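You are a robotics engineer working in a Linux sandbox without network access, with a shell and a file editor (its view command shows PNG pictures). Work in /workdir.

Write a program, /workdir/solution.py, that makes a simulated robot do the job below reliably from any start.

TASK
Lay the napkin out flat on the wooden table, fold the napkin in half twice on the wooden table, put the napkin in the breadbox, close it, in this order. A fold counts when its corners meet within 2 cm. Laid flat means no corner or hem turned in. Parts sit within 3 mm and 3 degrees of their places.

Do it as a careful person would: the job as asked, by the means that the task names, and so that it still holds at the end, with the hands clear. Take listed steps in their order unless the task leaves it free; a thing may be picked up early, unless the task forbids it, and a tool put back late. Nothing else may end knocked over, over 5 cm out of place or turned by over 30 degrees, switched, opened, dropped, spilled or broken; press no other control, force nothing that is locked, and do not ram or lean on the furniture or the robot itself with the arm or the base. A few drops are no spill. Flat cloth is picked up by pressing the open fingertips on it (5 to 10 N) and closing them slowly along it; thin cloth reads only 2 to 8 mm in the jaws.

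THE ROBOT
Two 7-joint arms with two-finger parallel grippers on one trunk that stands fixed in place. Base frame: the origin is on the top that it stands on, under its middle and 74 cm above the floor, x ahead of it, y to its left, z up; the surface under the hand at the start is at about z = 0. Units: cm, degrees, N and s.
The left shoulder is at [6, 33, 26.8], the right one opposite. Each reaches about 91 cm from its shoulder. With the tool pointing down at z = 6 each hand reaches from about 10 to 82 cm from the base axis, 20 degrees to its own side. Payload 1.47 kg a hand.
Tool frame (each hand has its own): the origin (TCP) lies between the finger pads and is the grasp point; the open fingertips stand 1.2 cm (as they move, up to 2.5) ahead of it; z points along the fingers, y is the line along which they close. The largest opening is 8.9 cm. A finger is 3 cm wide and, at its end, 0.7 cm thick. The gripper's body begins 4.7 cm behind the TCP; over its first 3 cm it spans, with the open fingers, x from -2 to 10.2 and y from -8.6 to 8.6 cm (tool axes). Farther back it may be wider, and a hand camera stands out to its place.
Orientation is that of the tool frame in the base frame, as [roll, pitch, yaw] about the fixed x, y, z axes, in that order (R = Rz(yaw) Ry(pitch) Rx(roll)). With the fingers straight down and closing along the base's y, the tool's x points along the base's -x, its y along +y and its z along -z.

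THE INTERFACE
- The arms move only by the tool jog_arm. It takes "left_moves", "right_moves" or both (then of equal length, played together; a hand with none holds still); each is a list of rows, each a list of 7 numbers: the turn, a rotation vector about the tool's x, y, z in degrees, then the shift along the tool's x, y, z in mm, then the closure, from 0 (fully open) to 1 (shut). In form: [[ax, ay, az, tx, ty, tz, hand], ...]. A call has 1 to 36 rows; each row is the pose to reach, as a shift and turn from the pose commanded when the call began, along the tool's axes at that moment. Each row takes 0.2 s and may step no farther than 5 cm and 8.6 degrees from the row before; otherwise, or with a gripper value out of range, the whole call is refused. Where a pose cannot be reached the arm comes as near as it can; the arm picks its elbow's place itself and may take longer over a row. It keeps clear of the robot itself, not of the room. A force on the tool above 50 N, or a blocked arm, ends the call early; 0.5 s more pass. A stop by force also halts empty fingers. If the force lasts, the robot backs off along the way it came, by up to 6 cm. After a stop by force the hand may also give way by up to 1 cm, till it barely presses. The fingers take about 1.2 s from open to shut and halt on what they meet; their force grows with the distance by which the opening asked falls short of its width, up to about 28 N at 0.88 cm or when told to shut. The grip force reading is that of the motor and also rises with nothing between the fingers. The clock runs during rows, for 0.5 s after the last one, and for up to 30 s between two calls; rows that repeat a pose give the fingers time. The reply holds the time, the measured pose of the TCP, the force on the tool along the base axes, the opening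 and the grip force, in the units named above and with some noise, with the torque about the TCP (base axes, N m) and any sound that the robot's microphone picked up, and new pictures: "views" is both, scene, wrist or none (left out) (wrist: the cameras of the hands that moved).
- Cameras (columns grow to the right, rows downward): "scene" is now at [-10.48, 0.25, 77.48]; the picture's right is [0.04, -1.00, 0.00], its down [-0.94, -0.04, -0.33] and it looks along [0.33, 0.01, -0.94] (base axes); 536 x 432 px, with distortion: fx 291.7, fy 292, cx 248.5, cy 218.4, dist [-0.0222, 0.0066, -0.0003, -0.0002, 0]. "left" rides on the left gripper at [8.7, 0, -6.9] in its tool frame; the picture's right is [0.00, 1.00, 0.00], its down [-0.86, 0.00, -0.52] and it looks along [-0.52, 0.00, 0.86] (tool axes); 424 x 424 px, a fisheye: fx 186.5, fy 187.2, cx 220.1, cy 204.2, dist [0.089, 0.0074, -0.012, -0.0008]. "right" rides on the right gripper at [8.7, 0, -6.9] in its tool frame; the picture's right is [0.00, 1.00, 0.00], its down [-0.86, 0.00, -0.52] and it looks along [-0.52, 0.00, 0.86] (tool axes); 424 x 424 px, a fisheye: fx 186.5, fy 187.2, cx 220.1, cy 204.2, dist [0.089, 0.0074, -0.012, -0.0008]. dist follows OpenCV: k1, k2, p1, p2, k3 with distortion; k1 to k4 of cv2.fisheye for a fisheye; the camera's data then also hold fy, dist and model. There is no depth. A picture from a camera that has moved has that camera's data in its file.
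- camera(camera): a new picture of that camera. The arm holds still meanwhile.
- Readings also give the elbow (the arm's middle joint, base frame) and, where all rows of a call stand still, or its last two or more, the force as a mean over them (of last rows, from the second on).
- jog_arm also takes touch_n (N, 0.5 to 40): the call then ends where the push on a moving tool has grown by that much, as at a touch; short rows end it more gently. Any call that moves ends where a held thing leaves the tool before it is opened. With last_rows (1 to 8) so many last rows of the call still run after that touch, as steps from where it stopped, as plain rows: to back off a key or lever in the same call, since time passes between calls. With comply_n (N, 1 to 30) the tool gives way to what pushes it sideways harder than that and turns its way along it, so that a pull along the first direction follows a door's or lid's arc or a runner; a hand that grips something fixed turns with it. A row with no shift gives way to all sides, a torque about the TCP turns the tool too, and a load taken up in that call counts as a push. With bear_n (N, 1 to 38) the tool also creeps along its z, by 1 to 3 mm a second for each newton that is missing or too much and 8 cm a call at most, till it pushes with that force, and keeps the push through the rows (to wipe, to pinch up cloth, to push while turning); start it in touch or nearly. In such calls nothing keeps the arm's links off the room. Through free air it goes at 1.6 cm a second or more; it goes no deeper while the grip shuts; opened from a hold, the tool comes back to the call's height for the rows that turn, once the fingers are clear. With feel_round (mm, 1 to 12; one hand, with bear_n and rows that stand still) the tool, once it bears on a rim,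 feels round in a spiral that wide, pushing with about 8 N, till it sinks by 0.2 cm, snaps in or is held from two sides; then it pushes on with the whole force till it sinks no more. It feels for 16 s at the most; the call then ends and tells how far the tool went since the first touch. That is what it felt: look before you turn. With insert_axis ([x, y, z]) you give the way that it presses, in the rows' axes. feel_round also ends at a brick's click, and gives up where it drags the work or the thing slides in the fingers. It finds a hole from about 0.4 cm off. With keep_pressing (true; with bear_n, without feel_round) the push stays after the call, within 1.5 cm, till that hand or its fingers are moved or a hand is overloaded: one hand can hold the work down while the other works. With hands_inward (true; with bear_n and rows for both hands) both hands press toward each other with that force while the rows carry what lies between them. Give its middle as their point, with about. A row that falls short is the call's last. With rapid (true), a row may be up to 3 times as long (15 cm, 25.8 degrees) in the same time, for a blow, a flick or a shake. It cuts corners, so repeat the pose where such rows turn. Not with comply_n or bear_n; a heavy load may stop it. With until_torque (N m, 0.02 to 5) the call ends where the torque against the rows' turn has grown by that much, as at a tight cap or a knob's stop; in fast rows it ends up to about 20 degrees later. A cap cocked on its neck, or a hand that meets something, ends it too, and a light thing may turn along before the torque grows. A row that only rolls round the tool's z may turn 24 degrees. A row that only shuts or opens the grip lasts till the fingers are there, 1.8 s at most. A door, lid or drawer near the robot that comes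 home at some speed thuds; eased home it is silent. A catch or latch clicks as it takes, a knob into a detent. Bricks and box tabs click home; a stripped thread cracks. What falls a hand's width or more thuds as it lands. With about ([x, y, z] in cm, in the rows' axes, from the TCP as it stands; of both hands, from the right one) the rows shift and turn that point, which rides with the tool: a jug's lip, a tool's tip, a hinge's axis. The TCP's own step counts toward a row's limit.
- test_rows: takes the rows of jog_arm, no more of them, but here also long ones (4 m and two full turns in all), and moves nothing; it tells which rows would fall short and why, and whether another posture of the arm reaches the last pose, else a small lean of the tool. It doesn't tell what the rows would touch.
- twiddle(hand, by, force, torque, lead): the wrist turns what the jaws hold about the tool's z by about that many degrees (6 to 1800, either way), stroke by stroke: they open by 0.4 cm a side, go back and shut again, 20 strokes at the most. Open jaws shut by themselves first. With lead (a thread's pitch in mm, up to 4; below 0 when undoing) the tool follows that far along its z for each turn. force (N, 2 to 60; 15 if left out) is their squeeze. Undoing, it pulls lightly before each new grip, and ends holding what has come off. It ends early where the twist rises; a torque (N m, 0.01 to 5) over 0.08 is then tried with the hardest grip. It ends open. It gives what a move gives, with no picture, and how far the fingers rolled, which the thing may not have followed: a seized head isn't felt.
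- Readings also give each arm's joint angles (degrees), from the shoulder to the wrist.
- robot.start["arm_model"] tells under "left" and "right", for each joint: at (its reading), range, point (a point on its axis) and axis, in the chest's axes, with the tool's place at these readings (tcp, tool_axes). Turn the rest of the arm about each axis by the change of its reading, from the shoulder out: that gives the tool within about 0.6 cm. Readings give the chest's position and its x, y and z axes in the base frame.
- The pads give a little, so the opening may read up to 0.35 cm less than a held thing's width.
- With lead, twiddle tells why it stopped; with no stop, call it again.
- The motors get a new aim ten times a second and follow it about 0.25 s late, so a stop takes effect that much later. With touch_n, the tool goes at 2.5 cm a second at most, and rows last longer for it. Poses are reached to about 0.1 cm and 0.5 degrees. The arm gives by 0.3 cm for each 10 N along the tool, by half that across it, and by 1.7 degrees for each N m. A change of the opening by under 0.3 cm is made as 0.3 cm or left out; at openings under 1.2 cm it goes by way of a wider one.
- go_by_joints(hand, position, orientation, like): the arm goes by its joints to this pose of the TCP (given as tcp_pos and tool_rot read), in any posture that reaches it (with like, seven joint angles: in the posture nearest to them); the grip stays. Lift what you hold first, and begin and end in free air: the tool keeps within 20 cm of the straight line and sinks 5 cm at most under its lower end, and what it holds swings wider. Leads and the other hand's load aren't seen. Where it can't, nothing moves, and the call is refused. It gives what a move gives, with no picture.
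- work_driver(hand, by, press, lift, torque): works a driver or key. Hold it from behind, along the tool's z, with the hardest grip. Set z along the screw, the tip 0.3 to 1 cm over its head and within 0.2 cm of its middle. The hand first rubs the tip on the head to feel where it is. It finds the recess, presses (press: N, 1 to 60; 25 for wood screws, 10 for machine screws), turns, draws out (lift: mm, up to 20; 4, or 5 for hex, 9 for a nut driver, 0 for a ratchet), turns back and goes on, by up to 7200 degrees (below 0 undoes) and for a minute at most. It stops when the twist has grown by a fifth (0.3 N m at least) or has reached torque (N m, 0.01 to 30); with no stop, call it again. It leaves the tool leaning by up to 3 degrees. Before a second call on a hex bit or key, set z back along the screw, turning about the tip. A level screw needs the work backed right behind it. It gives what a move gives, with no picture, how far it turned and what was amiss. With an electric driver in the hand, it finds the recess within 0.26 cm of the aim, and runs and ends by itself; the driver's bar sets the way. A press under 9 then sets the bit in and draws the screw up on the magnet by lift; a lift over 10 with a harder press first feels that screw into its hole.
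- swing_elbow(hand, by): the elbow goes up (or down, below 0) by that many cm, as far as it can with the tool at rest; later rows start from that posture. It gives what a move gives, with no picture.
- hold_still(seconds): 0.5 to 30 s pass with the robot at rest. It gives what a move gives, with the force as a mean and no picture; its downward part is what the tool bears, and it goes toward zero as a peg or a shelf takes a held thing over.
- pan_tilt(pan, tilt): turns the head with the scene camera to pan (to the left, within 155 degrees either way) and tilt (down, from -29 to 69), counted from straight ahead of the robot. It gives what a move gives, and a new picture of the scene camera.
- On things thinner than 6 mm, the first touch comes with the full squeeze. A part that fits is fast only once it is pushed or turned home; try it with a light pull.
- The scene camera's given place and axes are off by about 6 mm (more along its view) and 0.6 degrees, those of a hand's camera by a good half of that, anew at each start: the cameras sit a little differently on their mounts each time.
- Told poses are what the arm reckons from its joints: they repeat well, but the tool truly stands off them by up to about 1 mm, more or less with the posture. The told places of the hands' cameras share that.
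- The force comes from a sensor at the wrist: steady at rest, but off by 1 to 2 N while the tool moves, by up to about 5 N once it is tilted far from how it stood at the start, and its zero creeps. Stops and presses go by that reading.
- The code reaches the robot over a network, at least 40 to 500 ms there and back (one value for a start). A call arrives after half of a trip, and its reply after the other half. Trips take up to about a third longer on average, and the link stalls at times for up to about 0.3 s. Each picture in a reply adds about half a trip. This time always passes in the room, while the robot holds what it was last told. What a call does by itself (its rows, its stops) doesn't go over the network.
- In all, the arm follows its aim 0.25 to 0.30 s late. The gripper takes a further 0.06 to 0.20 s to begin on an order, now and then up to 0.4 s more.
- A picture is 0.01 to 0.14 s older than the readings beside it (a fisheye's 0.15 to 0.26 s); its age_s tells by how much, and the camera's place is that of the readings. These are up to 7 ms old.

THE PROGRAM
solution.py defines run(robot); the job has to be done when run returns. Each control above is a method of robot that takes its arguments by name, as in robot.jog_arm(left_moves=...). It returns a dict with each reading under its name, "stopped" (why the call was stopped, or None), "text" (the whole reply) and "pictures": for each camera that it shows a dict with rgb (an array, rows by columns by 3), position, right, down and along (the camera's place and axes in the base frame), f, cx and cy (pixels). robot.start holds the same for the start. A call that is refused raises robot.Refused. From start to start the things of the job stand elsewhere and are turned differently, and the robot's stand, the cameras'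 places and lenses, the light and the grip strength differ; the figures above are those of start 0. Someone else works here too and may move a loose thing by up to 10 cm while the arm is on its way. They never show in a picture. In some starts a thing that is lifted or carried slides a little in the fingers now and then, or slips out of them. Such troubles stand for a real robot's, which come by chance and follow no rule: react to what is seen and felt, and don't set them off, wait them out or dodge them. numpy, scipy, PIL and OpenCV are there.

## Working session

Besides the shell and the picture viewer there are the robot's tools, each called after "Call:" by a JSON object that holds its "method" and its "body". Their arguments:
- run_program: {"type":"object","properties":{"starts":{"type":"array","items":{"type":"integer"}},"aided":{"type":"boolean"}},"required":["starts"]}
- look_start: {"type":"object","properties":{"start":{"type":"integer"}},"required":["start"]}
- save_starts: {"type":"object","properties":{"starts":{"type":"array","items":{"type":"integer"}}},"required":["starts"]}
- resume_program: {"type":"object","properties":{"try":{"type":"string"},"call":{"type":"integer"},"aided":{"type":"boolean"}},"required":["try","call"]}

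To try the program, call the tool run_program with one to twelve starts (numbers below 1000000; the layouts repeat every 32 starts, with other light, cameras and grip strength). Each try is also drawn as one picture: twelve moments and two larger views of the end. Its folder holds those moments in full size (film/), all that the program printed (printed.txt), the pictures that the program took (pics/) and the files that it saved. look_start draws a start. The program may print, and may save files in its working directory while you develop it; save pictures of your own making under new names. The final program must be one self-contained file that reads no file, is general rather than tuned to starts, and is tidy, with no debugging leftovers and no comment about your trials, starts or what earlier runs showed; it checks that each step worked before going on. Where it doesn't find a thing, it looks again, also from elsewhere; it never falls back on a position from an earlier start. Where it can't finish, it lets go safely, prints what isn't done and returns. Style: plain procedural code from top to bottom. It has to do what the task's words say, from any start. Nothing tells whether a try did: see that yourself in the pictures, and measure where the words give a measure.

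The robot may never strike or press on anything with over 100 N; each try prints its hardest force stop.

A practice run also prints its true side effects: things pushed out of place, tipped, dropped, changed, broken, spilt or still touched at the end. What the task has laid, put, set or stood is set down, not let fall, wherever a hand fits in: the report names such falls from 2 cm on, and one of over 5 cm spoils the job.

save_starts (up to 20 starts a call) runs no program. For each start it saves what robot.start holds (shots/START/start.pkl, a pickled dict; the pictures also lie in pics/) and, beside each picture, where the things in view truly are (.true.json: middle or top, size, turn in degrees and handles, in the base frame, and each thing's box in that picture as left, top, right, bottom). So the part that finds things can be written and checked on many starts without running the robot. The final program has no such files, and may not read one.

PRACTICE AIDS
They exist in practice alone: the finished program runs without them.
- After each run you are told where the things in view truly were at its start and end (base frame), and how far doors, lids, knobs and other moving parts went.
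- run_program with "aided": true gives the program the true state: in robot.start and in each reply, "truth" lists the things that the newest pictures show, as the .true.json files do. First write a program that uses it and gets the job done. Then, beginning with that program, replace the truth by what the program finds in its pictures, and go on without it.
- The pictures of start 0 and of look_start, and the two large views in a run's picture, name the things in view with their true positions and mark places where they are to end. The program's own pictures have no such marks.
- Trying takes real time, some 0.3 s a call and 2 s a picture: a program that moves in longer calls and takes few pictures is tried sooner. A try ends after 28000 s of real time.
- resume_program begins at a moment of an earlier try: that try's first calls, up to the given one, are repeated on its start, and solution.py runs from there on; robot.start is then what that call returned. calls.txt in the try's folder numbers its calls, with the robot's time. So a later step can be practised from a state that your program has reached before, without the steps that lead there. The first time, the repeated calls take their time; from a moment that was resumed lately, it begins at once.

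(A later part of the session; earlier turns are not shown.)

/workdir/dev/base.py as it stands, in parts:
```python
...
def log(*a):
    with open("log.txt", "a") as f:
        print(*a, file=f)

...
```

```bash
cd /workdir/runs; cat > /tmp/loss.py <<'E'
import re,sys,glob
for s in [1,2,3,4,5,6,7,9,10,11,17,28]:
    L=open(f'051_start{s}/log.txt').read().split('\n')
    act='';w={};n=0;carr=0
    for i,l in enumerate(L):
        if l.startswith('-> '): act=l[3:20].split('{')[0]; n+=1
        if l.startswith('[gathered]'):
            w={}
            for m in L[i+1:i+3]:
                mm=re.match(r'\s+(left|right) .*grip_width=([\d.\-]+)',m)
                if mm: w[mm.group(1)[0]]=float(mm.group(2))
        if 'TROUBLE' in l:
            st=[x for x in L[max(0,i-6):i] if 'STOPPED' in x]
            stretch=[x for x in L[max(0,i-9):i] if 'stretch' in x]
            ws=[]
            for m in L[i-2:i]:
                mm=re.match(r'\s+(left|right) \[(.*?)\].*force=(\[.*?\]).*grip_width=([\d.\-]+)',m)
                if mm: ws.append((mm.group(1)[0],[round(float(x)) for x in mm.group(2).split()[:3]],mm.group(4)))
            print(s,n,act,w,l.strip()[9:40],'|',(st[0][12:75] if st else ''),'|',stretch[0].strip() if stretch else '',ws)
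    print('   rounds',n)
E
python /tmp/loss.py; grep -h -i "slip\|slid" 051_start*/report.txt 051_start*/*.txt 2>/dev/null | cut -c1-200 | sort | uniq -c | head; ls 051_start1
```

```text
1 7 open []  {'l': 0.2, 'r': 0.09} the napkin was lost or a hand w | stopped in row 11 (right hand): the held thing left the tool; t |  [('l', [29, 31, 22], '0.2'), ('r', [50, 14, 21], '0.0')]
   rounds 9
   rounds 4
   rounds 5
4 8 open []  {'l': 0.1, 'r': 0.24} the napkin was lost or a hand w | stopped in row 17 (left hand): the held thing left the tool; th |  [('l', [43, 45, 35], '0.0'), ('r', [42, 20, 34], '0.24')]
   rounds 16
5 8 open [135]  {'l': 0.12, 'r': 0.2} the napkin was lost or a hand w |  |  [('l', [43, 46, 35], '0.04'), ('r', [43, 19, 34], '0.2')]
   rounds 15
6 11 open [-135]  {'l': 0.23, 'r': 0.12} the napkin was lost or a hand w | stopped in row 18 (right hand): the held thing left the tool; t |  [('l', [43, 45, 35], '0.2'), ('r', [42, 20, 34], '0.0')]
6 13 spread 1.22 -1  {'r': 0.08, 'l': 0.2} the napkin was lost or a hand w |  |  [('l', [58, 46, 36], '0.2'), ('r', [58, 22, 36], '0.04')]
   rounds 14
   rounds 11
9 9 square {'l': 0.07, 'r': 0.4} the lid can't be made out |  |  []
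9 9 square {'l': 0.07, 'r': 0.4} the lid can't be made out |  |  []
   rounds 9
   rounds 4
11 4 open []  {'l': 0.2, 'r': 0.09} the napkin was lost or a hand w |  |  [('l', [48, 37, 35], '0.2'), ('r', [48, 12, 34], '0.03')]
11 11 spread 0.94 1  {'r': 0.87, 'l': 0.2} the left hand was stopped on it | stopped in row 9 (left hand): the arm was blocked (forearm on s |  []
11 12 spread 0.85 1  {'r': 0.87, 'l': 0.2} the left hand was stopped on it | stopped in row 9 (left hand): the arm was blocked (forearm on s |  []
11 13 spread 0.85 1  {'r': 0.87, 'l': 0.2} the left hand was stopped on it | stopped in row 9 (left hand): the arm was blocked (forearm on s |  []
11 14 spread 0.86 1  {'r': 0.87, 'l': 0.2} the left hand was stopped on it | stopped in row 9 (left hand): the arm was blocked (forearm on s |  []
11 15 spread 0.85 1  {'r': 0.87, 'l': 0.2} the left hand was stopped on it | stopped in row 9 (left hand): the arm was blocked (forearm on s |  []
11 16 spread 0.86 1  {'r': 0.87, 'l': 0.2} the left hand was stopped on it | stopped in row 9 (left hand): the arm was blocked (forearm on s |  []
11 17 spread 0.82 1  {'r': 0.87, 'l': 0.2} the left hand was stopped on it | stopped in row 9 (left hand): the arm was blocked (forearm on s |  []
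11 18 spread 0.86 1  {'r': 0.87, 'l': 0.2} the left hand was stopped on it | stopped in row 9 (left hand): the arm was blocked (forearm on s |  []
11 19 spread 0.86 1  {'r': 0.87, 'l': 0.2} the left hand was stopped on it | stopped in row 9 (left hand): the arm was blocked (forearm on s |  []
11 20 spread 0.85 1  {'r': 0.87, 'l': 0.2} the left hand was stopped on it | stopped in row 9 (left hand): the arm was blocked (forearm on s |  []
   rounds 20
17 3 open [135]  {'r': 0.2} the right hand was stopped on i | stopped in row 10 (right hand): the arm was blocked (forearm on |  [('r', [26, 10, 2], '4.88')]
17 4 open [135]  {'l': 0.07, 'r': 0.2} the napkin was lost or a hand w | stopped in row 9 (left hand): the held thing left the tool; the |  [('l', [30, 23, 18], '0.0'), ('r', [51, 10, 18], '0.2')]
17 4 open [135]  {'l': 0.07, 'r': 0.2} the right hand was stopped on i | stopped in row 9 (left hand): the held thing left the tool; the |  []
17 4 open [135]  {'l': 0.07, 'r': 0.2} the right hand was stopped on i | stopped in row 12 (right hand): the arm was blocked (forearm on |  []
17 4 open [135]  {'l': 0.07, 'r': 0.2} the right hand was stopped on i | stopped in row 12 (right hand): the arm was blocked (forearm on |  []
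17 4 open [135]  {'l': 0.07, 'r': 0.2} the right hand was stopped on i | stopped in row 2 (right hand): the arm was blocked (forearm on  |  []
17 4 open [135]  {'l': 0.07, 'r': 0.2} the right hand was stopped on i | stopped in row 2 (right hand): the arm was blocked (forearm on  |  []
17 4 open [135]  {'l': 0.07, 'r': 0.2} the right hand was stopped on i | stopped in row 2 (right hand): the arm was blocked (forearm on  |  []
17 4 open [135]  {'l': 0.07, 'r': 0.2} the right hand was stopped on i | stopped in row 2 (right hand): the arm was blocked (forearm on  |  []
17 4 open [135]  {'l': 0.07, 'r': 0.2} the right hand was stopped on i | stopped in row 2 (right hand): the arm was blocked (forearm on  |  []
17 4 open [135]  {'l': 0.07, 'r': 0.2} the right hand was stopped on i | stopped in row 2 (right hand): the arm was blocked (forearm on  |  []
17 4 open [135]  {'l': 0.07, 'r': 0.2} the right hand was stopped on i | stopped in row 2 (right hand): the arm was blocked (forearm on  |  []
17 4 open [135]  {'l': 0.07, 'r': 0.2} the right hand was stopped on i | stopped in row 2 (right hand): the arm was blocked (forearm on  |  []
17 4 open [135]  {'l': 0.07, 'r': 0.2} the right hand was stopped on i | stopped in row 2 (right hand): the arm was blocked (forearm on  |  []
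17 5 spread 0.8 -1  {'l': 0.07, 'r': 0.2} the left hand was stopped on it | stopped in row 11 (left hand): the arm was blocked (upper arm o |  []
17 6 spread 0.85 -1  {'r': 0.65, 'l': 0.55} the right hand was stopped on i | stopped in row 10 (right hand): the arm was blocked (forearm on |  [('r', [26, 11, 2], '4.92')]
   rounds 6
28 6 spread 1.16 -1  {'r': 0.11, 'l': 0.18} the napkin was lost or a hand w | stopped in row 18 (right hand): the held thing left the tool; t |  [('l', [47, 38, 35], '0.18'), ('r', [47, 12, 34], '0.0')]
28 9 open [135]  {'l': 0.18, 'r': 0.11} the napkin was lost or a hand w | stopped in row 18 (right hand): the held thing left the tool; t |  [('l', [45, 37, 33], '0.18'), ('r', [48, 12, 33], '0.0')]
28 14 open []  {'l': 0.18, 'r': 0.11} the napkin was lost or a hand w | stopped in row 16 (right hand): the held thing left the tool; t |  [('l', [40, 36, 30], '0.18'), ('r', [48, 13, 30], '0.0')]
28 14 open []  {'l': 0.18, 'r': 0.11} the napkin was lost or a hand w | stopped in row 21 (left hand): the held thing left the tool; th |  [('l', [43, 8, 10], '0.0')]
28 14 open []  {'l': 0.18, 'r': 0.11} the lid can't be made out |  |  []
   rounds 14
calls.txt
film
film.png
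k004_mount.pkl
k005_mount.pkl
k007_zone.pkl
k009_zone.pkl
k012_u-3.pkl
k025_u-2.pkl
k043_u-1.pkl
k060_u00.pkl
k062_c132.pkl
k064_c42.pkl
k071_c42.pkl
k073_c-48.pkl
k075_c-138.pkl
k082_c-138.pkl
k107_u01.pkl
k109_c136.pkl
k116_c136.pkl
k118_c46.pkl
k120_c-44.pkl
k122_c-134.pkl
k140_u02.pkl
k142_c135.pkl
k144_c45.pkl
k151_c45.pkl
k153_c-45.pkl
k155_c-135.pkl
k163_c-135.pkl
k189_u03.pkl
k207_u04.pkl
k226_u05.pkl
k244_u06.pkl
k246_c133.pkl
k248_c43.pkl
k250_c-47.pkl
k252_c-137.pkl
k260_c-137.pkl
k264_ridge.pkl
k265_ridge.pkl
k270_ridge.pkl
k271_ridge.pkl
k273_Ah.pkl
k275_Ad.pkl
k281_Aend.pkl
k292_ridge.pkl
k293_ridge.pkl
k298_ridge.pkl
k299_ridge.pkl
k301_Bh.pkl
k303_Bd.pkl
k310_Bend.pkl
k318_Cp.pkl
k324_Cagain.pkl
k332_Cp.pkl
k334_Cl.pkl
k336_Cr.pkl
k338_Cd.pkl
k344_Cend.pkl
k346_box.pkl
k348_lid.pkl
k353_held.pkl
k355_held.pkl
k357_held.pkl
k359_held.pkl
k368_box.pkl
k370_lid.pkl
k375_held.pkl
k377_held.pkl
k383_lid.pkl
log.txt
pics
printed.txt
solution.py
```

```bash
cd /workdir/runs; cat > /tmp/pin.py <<'E'
import re,sys,glob,ast
import numpy as np
def unit(d): return np.array([np.cos(np.radians(d)),np.sin(np.radians(d))])
rows=[]
for s in [1,2,3,4,5,6,7,9,10,11,17,28]:
    L=open(f'051_start{s}/log.txt').read().split('\n')
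    K=None
    for i,l in enumerate(L):
        m=re.match(r'\s+napkin (\[\[.*?\]\])',l)
        if m: K=np.array(ast.literal_eval(m.group(1)))
        if l.startswith('-> open') or l.startswith('-> spread'):
            d=eval(l[l.index('{'):],{'array':np.array,'np':np})
            w={}
            for j in range(i+1,min(i+12,len(L))):
                if L[j].startswith('[gathered]'):
                    for mm in L[j+1:j+3]:
                        q=re.match(r'\s+(left|right) .*grip_width=([\d.\-]+)',mm)
                        if q: w[q.group(1)]=float(q.group(2))
                    break
                if L[j].startswith('->'): break
            for h,(tip,out) in d.items():
                if h not in w: continue
                k=K[np.argmin(np.linalg.norm(K[:,:2]-tip,axis=1))]
                e=k[:2]-tip
                if np.linalg.norm(e)<2.0: rows.append((l[3:7],s,h[0],e@unit(out),e@unit(out+90),k[2],w[h]))
rows.sort(key=lambda r:r[3])
print(len(rows))
for r in rows: print(r[0][0],r[1],r[2],'%+.2f %+.2f z%.1f w%.2f'%r[3:], '<<<' if r[6]<0.15 else '',end=' | ' )
E
python /tmp/pin.py | fold -w 230
```

```text
118
o 5 l -1.71 -0.46 z0.1 w0.20  | s 17 l -1.71 +0.25 z0.5 w0.55  | o 5 r -1.70 +0.36 z0.1 w0.20  | s 28 l -1.57 +0.03 z0.1 w0.18  | o 6 l -1.37 -0.05 z0.1 w0.20  | o 5 l -1.32 -0.27 z0.1 w0.20  | s 9 r -1.23 -0.55 z1.3 w0.36  | s 6 
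r -1.13 +0.94 z0.1 w0.40  | o 28 l -1.06 -1.20 z0.1 w0.00 <<< | o 7 l -0.97 -0.18 z1.8 w0.21  | s 9 l -0.90 -0.07 z1.6 w0.20  | o 5 r -0.87 -0.54 z1.2 w0.20  | s 4 l -0.86 -0.86 z0.1 w0.17  | s 6 l -0.83 +0.88 z0.1 w0.81  | s 17 r
 -0.64 -0.96 z0.1 w0.55  | s 28 r -0.61 -0.78 z0.3 w0.15  | o 5 r -0.53 +0.04 z0.1 w0.16  | o 7 r -0.48 +0.12 z0.1 w0.21  | s 11 l -0.44 +1.67 z0.5 w0.23  | o 5 r -0.42 -0.13 z0.1 w0.16  | o 1 r -0.39 +0.33 z1.3 w0.09 <<< | o 1 l 
-0.37 -0.09 z1.4 w0.00 <<< | s 5 r -0.34 -0.10 z0.1 w0.20  | o 5 r -0.34 -0.03 z0.1 w0.16  | s 6 l -0.27 -0.30 z0.1 w0.20  | o 5 r -0.27 -0.14 z0.1 w0.20  | o 7 l -0.27 -0.17 z0.1 w0.21  | o 5 r -0.26 +0.08 z0.8 w0.16  | o 1 l -0.
25 -1.07 z0.2 w0.00 <<< | s 1 l -0.25 -0.71 z0.1 w0.15  | o 10 l -0.23 +0.30 z1.3 w0.16  | s 28 l -0.21 -0.56 z0.1 w0.37  | s 5 r -0.20 -0.05 z0.1 w0.32  | s 1 r -0.20 +0.15 z0.1 w0.20  | o 1 l -0.20 +0.02 z0.1 w0.20  | o 2 r -0.1
9 +0.75 z1.6 w0.28  | o 6 l -0.19 -0.15 z0.1 w0.16  | s 10 r -0.19 -0.07 z0.1 w0.19  | o 5 l -0.18 -0.88 z0.7 w0.20  | o 5 r -0.18 -0.10 z0.3 w0.20  | o 5 l -0.17 +0.25 z0.1 w0.16  | o 10 r -0.16 +0.87 z0.1 w0.19  | o 1 r -0.16 -0
.92 z0.6 w0.20  | s 6 l -0.15 -0.02 z0.5 w0.16  | s 6 l -0.13 +0.16 z0.1 w0.33  | s 1 l -0.12 -0.14 z0.2 w0.15  | s 5 l -0.11 -0.12 z0.1 w0.16  | o 6 r -0.09 +0.05 z0.1 w0.23  | s 5 l -0.09 +0.08 z0.1 w0.20  | o 17 l -0.09 -0.46 z
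0.1 w0.07 <<< | o 2 l -0.09 +0.14 z0.1 w0.21  | s 2 l -0.08 +1.13 z1.1 w0.49  | o 1 l -0.07 -0.34 z0.1 w0.20  | s 11 l -0.07 -0.23 z0.1 w0.35  | s 9 l -0.05 -0.31 z0.1 w0.23  | o 28 l -0.05 -0.15 z0.1 w0.18  | o 7 r -0.05 +0.96 z0
.1 w0.21  | s 4 r -0.05 -0.20 z0.6 w0.28  | s 4 l -0.04 -0.15 z0.1 w0.24  | o 7 l -0.04 +0.02 z0.1 w0.21  | s 3 l -0.02 -0.64 z0.1 w0.49  | s 11 r -0.02 +1.10 z0.5 w0.35  | s 1 r -0.01 -0.00 z0.1 w0.20  | o 5 r +0.01 -0.28 z0.1 w0
.20  | o 11 r +0.02 +0.69 z0.2 w0.09 <<< | o 1 r +0.04 -0.17 z0.1 w0.15  | o 17 l +0.05 +0.07 z0.1 w0.20  | o 6 r +0.06 +0.26 z0.1 w0.00 <<< | o 5 l +0.07 -0.85 z0.1 w0.00 <<< | o 6 r +0.08 +0.14 z0.1 w0.12 <<< | o 28 r +0.10 -1.0
0 z0.1 w0.18  | s 28 r +0.11 -0.24 z0.1 w0.18  | s 28 l +0.11 +1.55 z0.1 w0.18  | s 4 l +0.12 +0.05 z0.7 w0.00 <<< | o 6 r +0.13 -0.27 z0.1 w0.00 <<< | o 11 l +0.13 +0.34 z0.1 w0.20  | o 17 r +0.13 +0.07 z0.1 w0.00 <<< | s 4 l +0.
17 +0.23 z0.1 w0.21  | s 7 r +0.19 +0.49 z0.1 w0.21  | s 2 r +0.20 +0.10 z0.3 w0.17  | o 5 l +0.21 -0.05 z1.2 w0.00 <<< | o 1 r +0.21 -0.25 z0.1 w0.20  | s 3 r +0.22 -0.57 z0.1 w0.65  | o 7 r +0.23 +0.45 z0.1 w0.00 <<< | o 5 l +0.
23 -0.35 z0.1 w0.20  | s 9 r +0.24 -0.01 z0.1 w0.20  | o 4 l +0.25 -0.14 z0.3 w0.10 <<< | s 2 l +0.25 -0.28 z0.1 w0.21  | s 6 l +0.25 -0.41 z0.4 w0.20  | s 3 l +0.26 -0.32 z0.3 w0.15  | o 28 l +0.26 +0.27 z0.1 w0.18  | o 28 r +0.2
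7 -0.24 z0.1 w0.11 <<< | o 9 l +0.30 -0.07 z0.1 w0.00 <<< | o 17 r +0.30 +0.35 z0.1 w0.20  | s 28 r +0.31 +0.23 z0.1 w0.00 <<< | s 6 r +0.31 -0.33 z0.9 w0.08 <<< | o 5 l +0.32 +0.01 z0.1 w0.12 <<< | s 28 r +0.32 -0.36 z0.3 w0.11 <
<< | o 28 r +0.38 +0.25 z0.1 w0.18  | s 7 l +0.39 -0.26 z0.1 w0.16  | o 4 r +0.42 +0.08 z0.1 w0.24  | s 10 l +0.47 -0.11 z0.9 w0.19  | s 6 l +0.47 -0.75 z0.1 w0.20  | o 9 r +0.48 +0.06 z0.1 w0.20  | o 28 r +0.49 +0.14 z0.3 w0.15  
| o 28 r +0.51 -0.11 z0.1 w0.11 <<< | o 4 r +0.52 +0.31 z0.2 w0.07 <<< | s 11 r +0.53 -0.04 z0.2 w0.00 <<< | s 4 r +0.57 -0.34 z0.1 w0.24  | o 5 r +0.58 +0.09 z0.1 w0.20  | s 11 l +0.64 -1.60 z0.1 w0.29  | s 7 l +0.83 +0.01 z0.1 w
0.13 <<< | s 2 r +0.84 -0.17 z0.1 w0.24  | s 5 l +0.93 -0.20 z0.1 w0.20  | s 3 r +0.95 -0.36 z0.1 w0.49  | s 6 r +1.23 +0.75 z1.5 w0.44  | s 28 r +1.25 +0.41 z0.1 w0.52  | s 4 r +1.45 -0.84 z1.3 w0.28  | 
```

```bash
cd /workdir/runs; grep -n -B7 -A3 "STOPPED" 051_start17/log.txt | sed -n 1,34p | sed 's/array//g' | cut -c1-330; grep -n -m1 -A1 "STOPPED: stopped in row 9 (left hand): the arm was blocked" 051_start11/log.txt | cut -c1-400; grep -n -m1 -B4 "STOPPED: stopped in row 9 (left hand): the arm was blocked" 051_start11/log.txt | cut -c1-200
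```

```text
61-     right [53.2 15.2  2.6 55.9 -0.2 -0.5] force=[1.2, -1.9, 8.5] moment=[-0.04, 0.02, -0.01] grip_width=0.2 elbow=[24.69, -13.81, 39.7]
62-[down] call=60 t=147.2 real=492
63-     left [  28.    37.8    3.4 -140.2    1.2    0.5] force=[-0.2, 0.0, -0.2] moment=[-0.01, -0.02, 0.03] grip_width=0.2 elbow=[-2.22, 40.61, 54.4]
64-     right [ 27.9  11.8   3.6 -40.    0.2   0.1] force=[-0.1, 0.0, 0.3] moment=[0.03, -0.05, 0.0] grip_width=0.2 elbow=[11.11, -17.39, 51.68]
65-[unpinched] call=63 t=153.1 real=518
66-     left [  26.5   39.5    2.4 -140.1   -0.2    1.4] force=[-1.0, 0.0, 2.8] moment=[0.04, 0.01, 0.03] grip_width=4.88 elbow=[-3.11, 39.87, 54.3]
67-     right [ 26.4  10.1   2.4 -40.1  -0.8  -1.1] force=[0.7, 0.6, 2.4] moment=[-0.06, 0.05, -0.01] grip_width=4.88 elbow=[10.6, -18.29, 52.3]
68:   STOPPED: stopped in row 10 (right hand): the arm was blocked (forearm on something outside); the commanded pose is now the measured one ('right', ([ 32., -23.,  19., -42.,   0.,   3.]), [-2.31, -44.61, 52.91], [46.8, -37.9, -21.0, 153.9, -16.7, 65.1, 79.7])
69-   TROUBLE: the right hand was stopped on its way
70-[u01] call=70 t=168.0 real=539
71-     napkin [[23.5, 7.4, 0.1], [57.8, 7.0, 0.1], [58.3, 40.5, 0.2], [25.8, 39.8, 0.1]] 0.97 0.7 apart [32.5 32.5 33.5 34.3 45.8 48. ]
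--
91-   hem? [23.5  7.5] [56.9  7.2] 33.4 1.0 1.25
92-   hem? [56.9  7.2] [57.6 40.1] 32.9 1.0 1.26
93--> open [135] {'left': (([23.71906183,  6.98378539]), -141.29802173507525), 'right': (([57.3451056 ,  6.93554831]), -41.29802173507525)}
94-     press left -0.42 z 2.56 right -0.03 z 2.53
95-[gathered] call=98 t=230.8 real=651
96-     left [ 27.5   9.8   2.6 -50.9   0.1   0.1] force=[-0.5, -1.1, 4.1] moment=[-0.04, -0.07, 0.01] grip_width=0.07 elbow=[6.99, 28.11, 56.11]
97-     right [54.1 10.1  2.6 48.4 -0.3 -0.1] force=[1.9, -1.2, 7.3] moment=[-0.05, 0.02, 0.0] grip_width=0.2 elbow=[22.29, -13.29, 42.1]
98:   STOPPED: stopped in row 9 (left hand): the held thing left the tool; the commanded pose is now the measured one ('left', ([ 30.,  23.,  18., -82.,   0.,   0.]), [-10.81, 30.6, 51.3], [-1.5, -44.0, 21.5, 159.2, 16.7, 63.9, -75.4]) ('right', ([51., 11., 17., 18.,  0., -0.]), [18.09, -15.81, 47.9], [60.5, 35.4, -23.1, 79.2, 1
99-[lost] call=99 t=233.3 real=665
100-     left [ 30.2  23.4  18.1 -82.2   0.2   0.2] force=[-0.4, 0.1, 0.1] moment=[-0.02, -0.07, 0.0] grip_width=0.0 elbow=[-10.81, 30.6, 51.3]
101-     right [51.  10.5 17.5 17.8  0.3 -0.1] force=[0.0, -0.1, -0.3] moment=[0.03, 0.0, 0.02] grip_width=0.2 elbow=[18.09, -15.81, 47.9]
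102-   TROUBLE: the napkin was lost or a hand was stopped
103:   STOPPED: stopped in row 12 (right hand): the arm was blocked (forearm on something outside); the commanded pose is now the measured one ('right', ([ 34., -20.,  20., -40.,  -0.,   0.]), [1.4, -46.5, 52.88], [59.8, -36.8, -31.9, 149.8, -20.7, 64.1, 82.4])
104-   TROUBLE: the right hand was stopped on its way
105:   STOPPED: stopped in row 2 (right hand): the arm was blocked (forearm on something outside); the commanded pose is now the measured one ('right', ([ 33., -22.,  20., -41.,  -0.,   1.]), [-0.79, -45.68, 52.92], [52.5, -37.7, -26.4, 151.7, -18.4, 64.5, 80.4])
106-   TROUBLE: the right hand was stopped on its way
107:   STOPPED: stopped in row 2 (right hand): the arm was blocked (forearm on something outside); the commanded pose is now the measured one ('right', ([ 33., -22.,  20., -42.,   0.,   1.]), [-1.6, -46.1, 52.38], [51.2, -39.4, -26.2, 152.7, -18.6, 65.3, 80.9])
108-   TROUBLE: the right hand was stopped on its way
109:   STOPPED: stopped in row 2 (right hand): the arm was blocked (forearm on something outside); the commanded pose is now the measured one ('right', ([ 32., -23.,  20., -43.,   0.,   1.]), [-1.7, -46.1, 52.4], [50.9, -39.5, -25.8, 152.9, -18.7, 65.7, 81.1])
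110-   TROUBLE: the right hand was stopped on its way
111:   STOPPED: stopped in row 2 (right hand): the arm was blocked (forearm on something outside); the commanded pose is now the measured one ('right', ([ 32., -23.,  20., -43.,   0.,   1.]), [-1.79, -46.08, 52.41], [50.7, -39.6, -25.4, 153.1, -18.7, 65.9, 81.3])
112-   TROUBLE: the right hand was stopped on its way
207:   STOPPED: stopped in row 9 (left hand): the arm was blocked (forearm on something outside); the commanded pose is now the measured one ('left', array([ 28.,  44.,  12., -11.,   0.,   1.]), [-10.18, 35.8, 51.6], [0.3, -41.9, -31.6, 167.5, -25.4, 53.3, -19.6])
208-   TROUBLE: the left hand was stopped on its way
203-   hem? [25.5 48. ] [18.6 14.5] 34.2 0.14 0.28
204-   hem? [21.5 45.5] [18.6 14.5] 31.2 0.07 0.06
205-   hem? [37.5 17.1] [25.5 48. ] 33.1 0.82 1.01
206--> spread 0.94 1 {'right': (array([38.26685364, 17.17213172]), 323.50849566031883), 'left': (array([26.25705173, 48.00263107]), 78.76747726018748)}
207:   STOPPED: stopped in row 9 (left hand): the arm was blocked (forearm on something outside); the commanded pose is now the measured one ('left', array([ 28.,  44.,  12., -11.,   0.,   1.]), [-10.
```

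```bash
cd /workdir/runs; cat > /tmp/op.py <<'E'
import re,sys,glob,ast
import numpy as np
def unit(d): return np.array([np.cos(np.radians(d)),np.sin(np.radians(d))])
for s in [1,2,5,6,7,9,10,11,17,28]:
    L=open(f'{sys.argv[1]}_start{s}/log.txt').read().split('\n')
    K=None; act=None; w=''
    print('==',s)
    for i,l in enumerate(L):
        if l.startswith('FLAT'): print('   FLAT'); break
        if l.startswith('-> '): act=l[3:20].split('{')[0]; w=''; blocked=''
        if l.startswith('[gathered]'):
            for mm in L[i+1:i+3]:
                q=re.match(r'\s+(left|right) .*grip_width=([\d.\-]+)',mm)
                if q: w+=q.group(1)[0]+q.group(2)+' '
        if 'blocked' in l: blocked='B'
        if 'stretch' in l: w+='('+l.strip()[8:]+')'
        if 'TROUBLE' in l: blocked='LOST'
        m=re.match(r'\s+napkin (\[\[.*?\]\]) ([\d.]+) ([\d.]+)',l)
        if m and act and re.match(r'\[u',L[i-1]):
            K=np.array(ast.literal_eval(m.group(1)))
            if float(m.group(2))>0.88:
                c=K[:,:2].mean(0); K=np.array([K[np.argmax((K[:,:2]-c)@unit(a))] for a in (45,135,-135,-45)])
                d=np.linalg.norm(K[:,:2]-np.roll(K[:,:2],-1,0),axis=1)
                print(f'  {act:17s}',w,blocked,'=> sides',d.round(1),'z',K[:,2],m.group(2),m.group(3),'diag',np.linalg.norm(K[:2,:2]-K[2:,:2],axis=1).round(1))
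            act=None
        if l.startswith('   close'): print('        flaws',l[l.index('flaws')+6:l.index('diag')])
E
python /tmp/op.py 051
```

```text
== 1
  spread 1.18 1     r0.2 l0.15   => sides [33.  31.8 31.4 33.3] z [0.  1.3 1.9 0.1] 0.95 1.9 diag [44.1 47.4]
        flaws [0.43 0.75 0.08 0.76] sides [31.9 33.4 33.6 34.2] 
  open []           l0.0 r0.2 l0.2   => sides [32.5 32.6 34.2 34. ] z [0.6 1.7 0.1 0.1] 0.98 1.7 diag [48.3 45.9]
        flaws [1.01 0.22 0.2  0.31] sides [33.7 33.8 34.5 33.8] 
  open [135]        l0.2 r0.15   => sides [33.2 31.1 33.4 34.1] z [1.4 0.1 0.1 0.6] 0.96 1.4 diag [45.5 47.7]
        flaws [0.46 0.81 0.26 0.13] sides [34.  32.8 33.9 34.1] 
  open []           l0.0 r0.2 l0.24   => sides [30.  33.  34.1 33.5] z [0.1 0.2 0.1 1.3] 0.96 1.3 diag [47.6 44.5]
  spread 1.18 1     r0.2 l0.15   => sides [34.  33.1 33.2 34.4] z [0.1 0.2 1.9 0.1] 0.98 1.9 diag [47.3 48. ]
        flaws [ 0.57  0.09 -0.05  0.22] sides [33.1 34.2 33.6 34.1] 
   FLAT
== 2
  open []           l0.21 r0.28 (22.0 to 25.9 of 26.1 True) B => sides [34.3 33.8 33.5 34.1] z [0.2 0.1 0.2 0.1] 0.99 1.1 diag [48. 48.]
        flaws [0.4  0.8  0.04 0.11] sides [33.9 33.5 33.1 34. ] 
   FLAT
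== 5
  spread 1.17 1     r0.2 l0.16   => sides [31.5 31.3 32.8 33.4] z [0.1 0.1 1.2 0.1] 0.93 1.4 diag [47.2 44. ]
  open []           l0.0 r0.2 l0.2   => sides [33.9 32.9 34.3 33.9] z [0.1 0.8 0.1 0.1] 0.98 1.2 diag [48.1 47.3]
  open [135]        l0.2 r0.16  B => sides [34.2 28.8 31.9 34.1] z [1.  0.1 0.1 0.1] 0.96 1.7 diag [42.8 48.1]
  open [-135]       l0.28 r0.2  B => sides [28.8 31.3 32.9 34.2] z [0.3 0.1 0.1 0.8] 0.98 1.5 diag [46.5 43.4]
        flaws [1.   0.29 0.69 1.56] sides [31.9 34.1 34.3 34.5] 
  open [135, -135]  l0.2 r0.16   => sides [33.1 33.3 33.9 34.3] z [0.1 0.1 0.1 0.3] 0.99 0.7 diag [48.7 46.4]
        flaws [ 1.54  0.37  0.36 -0.21] sides [34.3 33.9 34.2 34.4] 
  spread 1.18 1     r0.32 l0.2   => sides [31.1 31.6 32.  32.6] z [0.1 0.1 0.1 0.1] 0.96 2.2 diag [47.5 42.4]
  open [135]        l0.16 r0.2  B => sides [33.3 32.1 32.9 33.3] z [1.2 0.1 0.1 0.1] 0.99 1.2 diag [45.3 47.8]
  open []           l0.2 r0.16  B => sides [32.8 27.8 30.7 33.7] z [0.1 0.1 0.1 1.2] 0.96 1.7 diag [42.9 45.2]
  open [-135]       l0.48 r0.2  B => sides [28.5 32.2 34.2 33.9] z [0.1 0.1 0.7 0.1] 0.96 1.5 diag [47.4 43.4]
  open []           l0.2 r0.16  B => sides [33.6 32.8 33.7 33.9] z [0.1 0.6 0.1 0.1] 0.97 0.9 diag [47.9 46.8]
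== 6
  spread 1.09 -1    r0.4 l0.33 (24.9 to 26.2 of 26.1 False)  => sides [34.3 33.1 32.8 33.7] z [0.4 0.1 0.1 0.1] 0.98 0.7 diag [46.5 48.2]
        flaws [-0.    0.19  0.44  2.03] sides [33.8 34.  33.8 33.6] 
  open [-135]       l0.2 r0.0 r0.23   => sides [33.1 28.2 28.2 33.7] z [0.1 0.1 0.1 0.3] 0.91 2.5 diag [43.1 43.7]
  open []           l0.2 r0.2  B => sides [30.7 27.2 33.8 34.4] z [0.1 0.1 0.2 0.1] 0.91 2.4 diag [46.1 42.6]
  open []           l0.2 r0.0 r0.2  B => sides [34.2 32.2 32.8 33.5] z [0.1 0.3 0.1 0.1] 0.98 1.4 diag [45.8 48. ]
  open [-135]       l0.16 r0.23  B => sides [33.9 29.3 30.  34.2] z [0.3 0.3 0.1 0.1] 0.97 1.1 diag [42.5 47.1]
== 7
  spread 1.19 1     r0.21 l0.13   => sides [28.7 31.5 32.8 32.1] z [0.1 2.  1.8 0.1] 0.92 2.0 diag [44.8 43.6]
  open []           l0.21 r0.21  B => sides [32.3 33.7 34.3 32.6] z [2.  0.5 0.1 0.1] 0.98 2.0 diag [46.4 47.6]
        flaws [0.24 2.99 0.33 0.52] sides [33.3 33.9 33.9 33.8] 
  open [45]         l0.21 r0.0 r0.91   => sides [34.2 33.2 32.1 33. ] z [0.4 0.1 0.1 2. ] 0.98 2.0 diag [47.3 46.4]
        flaws [0.45 0.29 2.77 0.61] sides [34.  33.6 33.6 34. ] 
  open [-45]        l0.21 r0.21   => sides [34.5 31.7 32.5 33.1] z [0.3 0.1 0.1 2. ] 0.97 2.0 diag [46.6 46.7]
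        flaws [0.38 0.47 0.83 0.  ] sides [34.2 33.8 33.4 34.1] 
  square              => sides [34.5 34.1 33.5 34. ] z [0.4 0.1 0.1 1.5] 0.99 1.5 diag [48.3 47.9]
        flaws [ 0.43  0.33  0.75 -0.04] sides [34.2 34.  33.6 34.2] 
   FLAT
== 9
  spread 1.18 1     r0.2 l0.2   => sides [32.9 33.9 34.3 33.3] z [0.5 0.2 0.1 0.1] 0.97 1.2 diag [47.2 47.8]
        flaws [ 0.08  1.07  0.36 -0.03] sides [33.1 33.6 33.6 34. ] 
  open [45]         l0.0 r0.2 l0.99   => sides [31.7 34.1 34.3 33.7] z [0.1 0.1 0.1 0.5] 0.97 1.8 diag [48.1 46.5]
        flaws [0.58 0.17 0.81 0.32] sides [33.  33.2 34.1 34. ] 
  square              => sides [33.8 33.9 34.2 33.9] z [0.1 0.4 0.1 0.5] 0.98 0.9 diag [47.9 48.2]
        flaws [0.03 0.2  0.63 0.18] sides [33.5 33.5 34.1 34.1] 
   FLAT
== 10
  open []           l0.16 r0.19   => sides [33.8 32.6 33.  34.4] z [0.1 0.1 0.1 0.1] 0.98 0.9 diag [45.9 48.7]
        flaws [0.56 0.19 0.14 0.92] sides [34.  33.8 33.4 33.7] 
   FLAT
== 11
  spread 1.16 1     r0.0 l0.35 r0.2   => sides [34.2 34.  33.  33.7] z [0.1 0.8 0.1 0.2] 0.98 0.9 diag [47.8 47.7]
        flaws [0.25 0.18 0.52 0.33] sides [34.2 33.7 32.7 34.4] 
== 17
  spread 0.81 -1    r0.55 l1.0 (24.0 to 26.1 of 26.1 False)  => sides [27.6 28.6 34.3 34.6] z [0.1 0.4 0.1 0.1] 0.92 2.9 diag [46.9 40.7]
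  open [135]        l0.2 r0.0 r0.2  LOST => sides [32.5 32.5 34.3 33.5] z [0.2 0.1 0.1 0.1] 0.97 0.7 diag [48.  45.8]
        flaws [1.68 0.75 0.42 0.24] sides [33.7 33.9 33.6 33.5] 
== 28
  spread 0.93 -1    r0.15 l0.18  B => sides [33.5 29.9 32.  34.3] z [0.1 0.1 0.1 0.1] 0.94 1.6 diag [44.1 47.5]
        flaws [0.26 0.29 0.24 0.59] sides [33.2 33.1 33.1 33.8] 
  open []           l0.0 r0.18 l0.33   => sides [29.2 31.2 34.3 34.3] z [0.1 1.2 0.1 0.1] 0.96 1.5 diag [47.8 43. ]
        flaws [2.01 0.27 0.32 0.51] sides [32.3 32.4 34.2 34.2] 
  spread 1.13 1     r0.0 l0.18 r0.18   => sides [34.3 32.  27.  32.6] z [0.1 0.1 0.1 0.3] 0.91 1.9 diag [41.7 46.8]
  open []           l0.48 r0.18   => sides [28.1 33.7 34.4 34.3] z [0.1 0.1 0.1 0.1] 0.96 1.5 diag [47.9 44.2]
```

```bash
cd /workdir/runs; for s in 1 2 3 7 9 10; do echo "=== $s"; grep -E "==|servo" 051_start$s/log.txt | sed -E 's/call [0-9]+ //; s/along \[.*//' | grep -vE "== C|servo|hover" | cut -c1-190; done
```

```text
=== 1
  == misses [-0.12 -0.18]
  == true pinched left w 0.2 off -0.52 long 29.2 k -0.0 | right w 0.2 off -0.22 long 28.9 k -0.3 |
  == Ah w 0.2 0.2 k0 [60.6 34.9  1.3] rel0 [[0.3, 0.8, 1.5], [-1.7, -32.7, 0.7], [1.0, -33.7, 0.1]] top 18.3 max 34.5
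  == Ad w 0.2 0.2 k0 [58.7 35.6  0.1] rel0 [[-1.8, 0.6, 0.0], [-0.3, -33.8, 0.0], [-0.2, -34.5, 0.0]] top 2.4 max 35.1
  == Ae w 8.84 8.87 k0 [58.3 35.7  0.1] rel0 [[-1.7, 0.6, 0.0], [0.1, -33.9, 0.0], [0.3, -34.6, 0.0]] top 1.5 max 35.3
  == misses {'left': np.float64(-0.25), 'right': np.float64(-0.66)}
  == true pinched w 1.33 0.41 off [-0.5   0.19] 
  == Bp w 1.33 0.41 k0 [58.8 30.7  0.1] rel0 [[-1.5, 0.8, 0.0], [-0.2, -24.1, 0.0], [0.0, -24.7, 0.1]] top 4.4 max 25.5
  == Bh w 1.33 0.36 k0 [51.9 26.9  3.8] rel0 [[-1.4, 0.7, -1.2], [-0.8, 0.7, -1.1], [0.2, -0.5, -1.2]] top 19.6 max 2.0
  == Bd w 1.33 0.41 k0 [52.2 20.5  0.5] rel0 [[-1.4, 0.9, -0.1], [-0.5, 0.7, 0.1], [0.1, 0.5, -0.4]] top 5.2 max 1.7
  == Be w 8.84 8.87 k0 [52.2 20.5  0.5] rel0 [[-1.4, 0.9, -0.1], [-0.5, 0.8, 0.1], [0.1, 0.5, -0.4]] top 2.0 max 1.7
=== 2
  == misses [-0.04 -0.23]
  == true pinched left w 0.21 off -0.06 long 29.2 k +0.4 | right w 0.21 off -0.47 long 29.2 k -0.0 |
  == Ah w 0.21 0.21 k0 [55.6  0.4  3. ] rel0 [[0.4, 1.4, -2.6], [2.4, 34.7, -1.3], [1.3, 33.5, -1.6]] top 18.5 max 34.8
  == Ad w 0.21 0.21 k0 [51.3  0.   0.3] rel0 [[3.6, 1.6, -0.2], [2.0, 35.5, 0.0], [2.0, 34.1, -0.2]] top 2.4 max 35.6
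  == Ae w 8.86 8.89 k0 [50.9 -0.1  0.2] rel0 [[3.0, 1.4, -0.1], [2.4, 35.3, 0.1], [2.4, 34.0, -0.1]] top 1.8 max 35.4
  == misses {'left': np.float64(-0.25), 'right': np.float64(0.19)}
  == true pinched w 0.73 0.24 off [-0.95  0.22] 
  == Bp w 0.73 0.24 k0 [50.4  4.9  0.2] rel0 [[3.0, 1.1, -0.1], [3.5, 24.8, 0.2], [3.6, 23.6, -0.1]] top 4.6 max 25.0
  == Bh w 0.35 0.24 k0 [45.8 26.4  2.5] rel0 [[3.2, 0.3, 1.9], [1.8, 1.3, -0.1], [1.6, 0.5, 0.2]] top 20.0 max 3.7
  == Bd w 0.53 0.24 k0 [46.1 21.5  0.1] rel0 [[3.2, -3.7, 0.0], [2.3, 0.7, 0.0], [1.8, 0.2, 0.0]] top 5.3 max 4.9
  == Be w 8.89 8.89 k0 [46.3 21.3  0.1] rel0 [[3.2, -3.7, 0.0], [2.2, 0.8, 0.2], [1.8, 0.3, 0.0]] top 2.0 max 4.9
=== 3
  == misses [0.51 0.18]
  == true pinched left w 0.8 off +0.36 long 28.8 k +0.8 | right w 0.19 off +0.33 long 29.6 k +1.0 |
  == Ah w 0.23 0.19 k0 [56.5  6.5  1.2] rel0 [[0.7, 0.2, 0.3], [1.1, 34.2, 0.6], [0.8, 34.1, 1.2]] top 18.2 max 34.2
  == Ad w 0.27 0.19 k0 [53.5  6.3  0.2] rel0 [[-0.3, 0.3, 0.1], [-0.7, 34.8, 0.0], [-1.2, 34.5, -0.1]] top 2.2 max 34.8
  == Ae w 8.85 8.85 k0 [53.4  6.7  0.2] rel0 [[-0.3, 0.3, 0.1], [-0.6, 34.6, 0.1], [-1.2, 34.3, -0.1]] top 1.5 max 34.6
  == misses {'left': np.float64(-0.17), 'right': np.float64(-0.31)}
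  == true pinched w 1.22 1.25 off [0.08 0.33] 
  == Bp w 1.22 1.25 k0 [53.  11.2  0.1] rel0 [[-0.3, 0.4, 0.1], [0.0, 25.3, 0.1], [-0.9, 25.2, 0.0]] top 3.8 max 25.3
  == Bh w 1.18 1.25 k0 [49.9 29.1  2.3] rel0 [[0.6, -0.4, 1.7], [-1.4, 1.1, 0.0], [-1.1, 1.0, -0.1]] top 18.9 max 3.0
  == Bd w 1.18 1.25 k0 [50.2 26.8  0.1] rel0 [[-0.8, -2.8, 0.0], [-1.2, 0.7, 0.2], [-1.4, 0.6, 0.1]] top 4.4 max 3.5
  == Be w 8.89 8.85 k0 [50.2 26.8  0.1] rel0 [[-0.8, -2.8, 0.0], [-1.2, 0.6, 0.1], [-1.4, 0.6, 0.1]] top 2.3 max 3.5
=== 7
  == misses [ 0.17 -0.  ]
  == true pinched left w 0.21 off -0.04 long 29.6 k +0.2 | right w 0.21 off +0.14 long 29.4 k +0.4 |
  == Ah w 0.21 0.21 k0 [62.8 34.4  1.2] rel0 [[0.5, -33.2, 0.0], [-0.2, -33.3, -0.1], [-1.8, 0.3, 0.2]] top 18.3 max 33.6
  == Ad w 0.21 0.21 k0 [58.2 35.   0.4] rel0 [[-0.4, -33.8, 1.2], [-0.3, -34.4, 0.0], [-0.4, -0.1, -0.3]] top 2.3 max 34.4
  == Ae w 8.89 8.84 k0 [58.2 35.   0.4] rel0 [[-0.3, -33.8, 1.3], [-0.3, -34.4, 0.0], [-0.4, -0.1, -0.3]] top 1.7 max 34.4
  == misses {'left': np.float64(-0.33), 'right': np.float64(-0.19)}
  == true pinched w 1.25 0.23 off [-0.17 -0.67] 
  == Bp w 1.25 0.23 k0 [58.5 30.1  0.4] rel0 [[-0.9, -24.4, 1.2], [-1.1, -25.4, 0.0], [-0.4, 0.0, -0.3]] top 4.4 max 25.4
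  == Bh w 1.25 0.23 k0 [52.4 28.   3.1] rel0 [[-1.0, -2.5, -0.6], [-1.9, -1.8, -2.2], [-0.5, -0.8, -0.3]] top 19.6 max 3.4
  == Bd w 1.25 0.23 k0 [52.8 21.1  1. ] rel0 [[-0.7, 0.1, -0.9], [-1.9, 1.5, -0.9], [-0.3, 0.1, -0.5]] top 5.0 max 2.6
  == Be w 8.84 8.89 k0 [52.8 21.1  1. ] rel0 [[-0.7, 0.1, -0.9], [-1.9, 1.5, -0.9], [-0.3, 0.1, -0.5]] top 1.9 max 2.6
=== 9
  == misses [-0.48 -0.38]
  == true pinched left w 0.2 off -0.75 long 29.2 k -0.7 | right w 0.26 off -0.24 long 29.6 k -0.5 |
  == Ah w 0.2 0.26 k0 [62.2 30.3  1.7] rel0 [[0.4, -34.2, 0.8], [0.7, -33.0, -0.2], [0.7, -0.1, -0.5]] top 18.5 max 34.2
  == Ad w 0.2 0.26 k0 [58.  30.7  0.1] rel0 [[-0.9, -34.6, 0.0], [0.1, -33.9, 0.0], [0.6, -0.3, 0.0]] top 2.3 max 34.6
  == Ae w 8.88 8.84 k0 [58.  30.7  0.1] rel0 [[-1.1, -34.5, 0.0], [-0.2, -33.9, 0.0], [0.6, -0.2, 0.0]] top 1.3 max 34.5
  == misses {'left': np.float64(-0.18), 'right': np.float64(-0.0)}
  == true pinched w 0.4 0.43 off [-0.33 -0.07] 
  == Bp w 0.4 0.43 k0 [59.1 25.1  0.1] rel0 [[-1.9, -23.8, 0.0], [-0.9, -22.9, 0.1], [0.4, -0.4, 0.0]] top 4.4 max 23.9
  == Bh w 0.4 0.4 k0 [52.3 24.   3.2] rel0 [[-1.2, -0.8, -0.6], [-0.5, -2.2, 0.4], [0.3, -0.2, 0.6]] top 19.7 max 2.3
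  == Bd w 0.4 0.4 k0 [52.9 15.7  0.1] rel0 [[-1.2, 0.4, 0.0], [-0.6, -0.7, 0.0], [0.3, -0.4, 0.0]] top 5.2 max 1.7
  == Be w 8.88 8.88 k0 [52.9 15.7  0.1] rel0 [[-1.2, 0.4, 0.0], [-0.6, -0.7, 0.0], [0.2, -0.3, 0.0]] top 1.5 max 1.6
=== 10
  == misses [-0.11  0.03]
  == true pinched left w 0.19 off -0.33 long 29.3 k -0.2 | right w 0.19 off -0.85 long 28.4 k -2.2 |
  == Ah w 0.19 0.19 k0 [62.6  0.1  1. ] rel0 [[-1.4, 34.1, 0.1], [-3.1, 34.3, 0.8], [0.0, 1.7, 1.0]] top 18.3 max 34.4
  == Ad w 0.19 0.19 k0 [58.7  0.3  1. ] rel0 [[0.1, 34.3, -0.9], [-1.2, 34.8, -0.9], [-1.1, 1.9, 0.0]] top 2.4 max 34.8
  == Ae w 8.9 8.9 k0 [58.7  0.3  1. ] rel0 [[0.1, 34.3, -0.9], [-1.3, 34.8, -0.9], [-1.1, 1.9, 0.0]] top 1.5 max 34.8
  == misses {'left': np.float64(-0.27), 'right': np.float64(-0.14)}
  == true pinched w 0.32 1.25 off [-0.66  0.67] 
  == Bp w 0.32 1.25 k0 [58.9  5.3  0.1] rel0 [[0.4, 23.9, 0.0], [-1.1, 25.0, 0.0], [-1.6, 1.6, 0.1]] top 4.6 max 25.0
  == Bh w 0.32 1.25 k0 [52.7 25.4  2.6] rel0 [[-0.4, 1.8, 1.5], [-1.9, 2.0, -0.1], [-1.7, 0.8, 0.9]] top 19.8 max 2.8
  == Bd w 0.32 1.25 k0 [53.3 21.2  0.5] rel0 [[-0.7, -0.6, 0.2], [-2.2, 0.6, -0.2], [-0.7, 0.6, -0.3]] top 5.2 max 2.3
  == Be w 8.9 8.9 k0 [53.2 21.3  0.5] rel0 [[-0.6, -0.7, 0.2], [-2.1, 0.5, -0.2], [-0.6, 0.5, -0.3]] top 1.9 max 2.2
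```

```bash
cd /workdir/dev; for f in r8.py r9.py r10.py r11.py r12.py r13.py; do echo "--- $f"; grep -vE "^\s*$" $f | grep -E "def |gather|variant|for .* in \(|\"\"\"" | cut -c1-170 | head -14; done; cat r15.py res.py
```

```text
--- r8.py
def state(tag, h="left"):
def run(robot):
        carry(together(*[stage([x + s, y], z, 90) for s, z in ((3, 9), (-1, 6.5), (-8, 4.6), (-20, 3.3))]), 2)
        carry(together(*[stage(box + s * ahead, z, 90 + yaw) for s, z in ((14.5, 19), (12, 15), (6, 11.5), (-1, 7.5), (-7, 4.2), (-7, 4.2))]), 2)
--- r9.py
def state(tag, h="left"):
def ahead_of_tcp(w):
def blade(xy, z, out, w, lean=42):
    """The left hand leaning outward, with the upper corner of one fingertip over xy and the lower one at the height z."""
def rigid():
    def stage(xy, dz, to, pull=0.3, level=0.0):
def run(robot):
        carry(together(*[stage([x + s, y], z, 90, level=lv) for s, z, lv in ((3, 6.5, 0.6), (-1, 4, 0.6), (-8, 2.1, 0.6), (-20, 0.6, 0.5))]), 2)
--- r10.py
def state(tag, h="left"):
def gather(a, b, rows=7):
def run(robot):
        gather(8.6, 6.2, 5)
        gather(8.6, 4)
        gather(4, 1.6, 5)
        gather(1.6, 0, 5)
        carry(together(*[stage([x + s, y], z, 90) for s, z in ((3, 7), (-1, 5), (-6, 4), (-15, 3.3))]), 2)
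--- r11.py
def state(tag, h="left"):
def gather(a, b, rows=7):
def run(robot):
        gather(8.6, 6.2, 5)
        gather(8.6, 0, 14)
        carry(together(*[stage([x, y + s], z, 0) for s, z in ((18, 14.8), (15.5, 13.2), (11.5, 11.8), (7.5, 8.8), (3.5, 5.2), (0, 3.3))]), 2)
        carry(together(*[stage(box + s * left, z, yaw, lean * left) for s, z, lean in ((4, 7, 4), (-3, 4.6, 10), (-8, 3.5, 12), (-8, 3.5, 12))]), 2)
--- r12.py
def state(tag, h, i):
def untuck(r, c, h, i, lean, tag):
    def pose(s, z, t):
def run(robot):
                play({h: [off(S[h], unit(outs[h]) * t) for t in (0.2, 0.4, 0.4, 0.4)] for h in HANDS}, bear_n=4)
--- r13.py
def state(tag, h, i):
def untuck(r, c, h, i, lean, glide, tag):
    def pose(s, z, t):
def run(robot):


def run(robot):
    restore(robot)
    S["force"] = 3
    r = rectangle(find_napkin("u")["rim"])
    r["short"] = dict.fromkeys(CORNERS, 0.0)
    k = np.array(S["truth"]["napkin"]["own_corners"])[:, :2]
    square_up({**r, "corners": {c: k[np.argmax(k @ unit(c))] for c in CORNERS}})
    r = rectangle(find_napkin("u")["rim"])
    r = fold_once(r); log("strip", is_strip(r))
    r = fold_again(r); log("packet", is_packet(r))
    r = stow(r); log("stowed", is_stowed(r))
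    log("CLOSED", close_box())
    rise(18)


def restore(robot):
    begin(robot)
    S.update(rounds=ROUNDS, real=1500, t0=time.time(), used=[], peek=True, out={}, skew=50, mount={"left": np.array([-0.209, 0.39, -0.02]), "right": np.array([-0.009, 0.359, -0.04])}, box=np.array([38.2, -13.6, 0.0]), lid=np.array([39.272, 66.91, -0.034]), edge=54.36)
```

```bash
cd /workdir; cat dev/raw.py | head -14; ls runs/051_start2/*.pkl | xargs -n1 basename | tr '\n' ' '
```

```text
exec(open('/workdir/dev/tools.py').read())
import sys
# raw.py out cols crop(x0,y0,x1,y1) scale files...
out,cols,crop,scale=sys.argv[1],int(sys.argv[2]),[int(a) for a in sys.argv[3].split(',')],float(sys.argv[4])
ims=[]
for f in sys.argv[5:]:
    d=pickle.load(open(f,'rb')); im=d['pic']['rgb'][crop[1]:crop[3],crop[0]:crop[2]]
    im=cv2.resize(im,None,fx=scale,fy=scale,interpolation=cv2.INTER_CUBIC)
    t=(d['truth'] or {}).get('napkin')
    if t:
        u,v,ok=project(d['pic'],t['own_corners'])
        for a,b in zip(u,v): cv2.circle(im,(int((a-crop[0])*scale),int((b-crop[1])*scale)),4,(0,0,255),1)
    cv2.putText(im,f.split('/')[-2].split('_')[-1]+' '+f.split('/')[-1][:-4],(3,14),0,0.5,(0,255,255),1); ims.append(im)
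save(out,grid(ims,cols))
k004_mount.pkl k005_mount.pkl k007_zone.pkl k009_zone.pkl k012_u-3.pkl k028_lid.pkl k037_u-2.pkl k056_u-1.pkl k074_u00.pkl k093_u01.pkl k095_c136.pkl k097_c46.pkl k104_c46.pkl k106_c-44.pkl k108_c-134.pkl k112_ridge.pkl k113_ridge.pkl k119_ridge.pkl k120_ridge.pkl k122_Ah.pkl k124_Ad.pkl k130_Aend.pkl k141_ridge.pkl k142_ridge.pkl k147_ridge.pkl k148_ridge.pkl k150_Bh.pkl k152_Bd.pkl k159_Bend.pkl k167_Cp.pkl k173_Cagain.pkl k181_Cp.pkl k187_Cagain.pkl k195_Cp.pkl k197_Cl.pkl k199_Cr.pkl k201_Cd.pkl k207_Cend.pkl k209_box.pkl k211_lid.pkl k216_held.pkl k218_held.pkl k220_held.pkl k222_held.pkl k231_box.pkl k233_lid.pkl k238_held.pkl k244_lid.pkl k246_lid.pkl 
```

```bash
cd /workdir; python dev/raw.py /tmp/a.png 4 60,110,380,350 1.25 runs/051_start2/k1{19_ridge,22_Ah,24_Ad,30_Aend,47_ridge,50_Bh,52_Bd,59_Bend}.pkl runs/051_start3/k*_B[hd].pkl runs/051_start1/k*_B[hd].pkl; ls runs/051_start2/film | head -3
```

```text
00_0s.png
01_29s.png
02_53s.png
```

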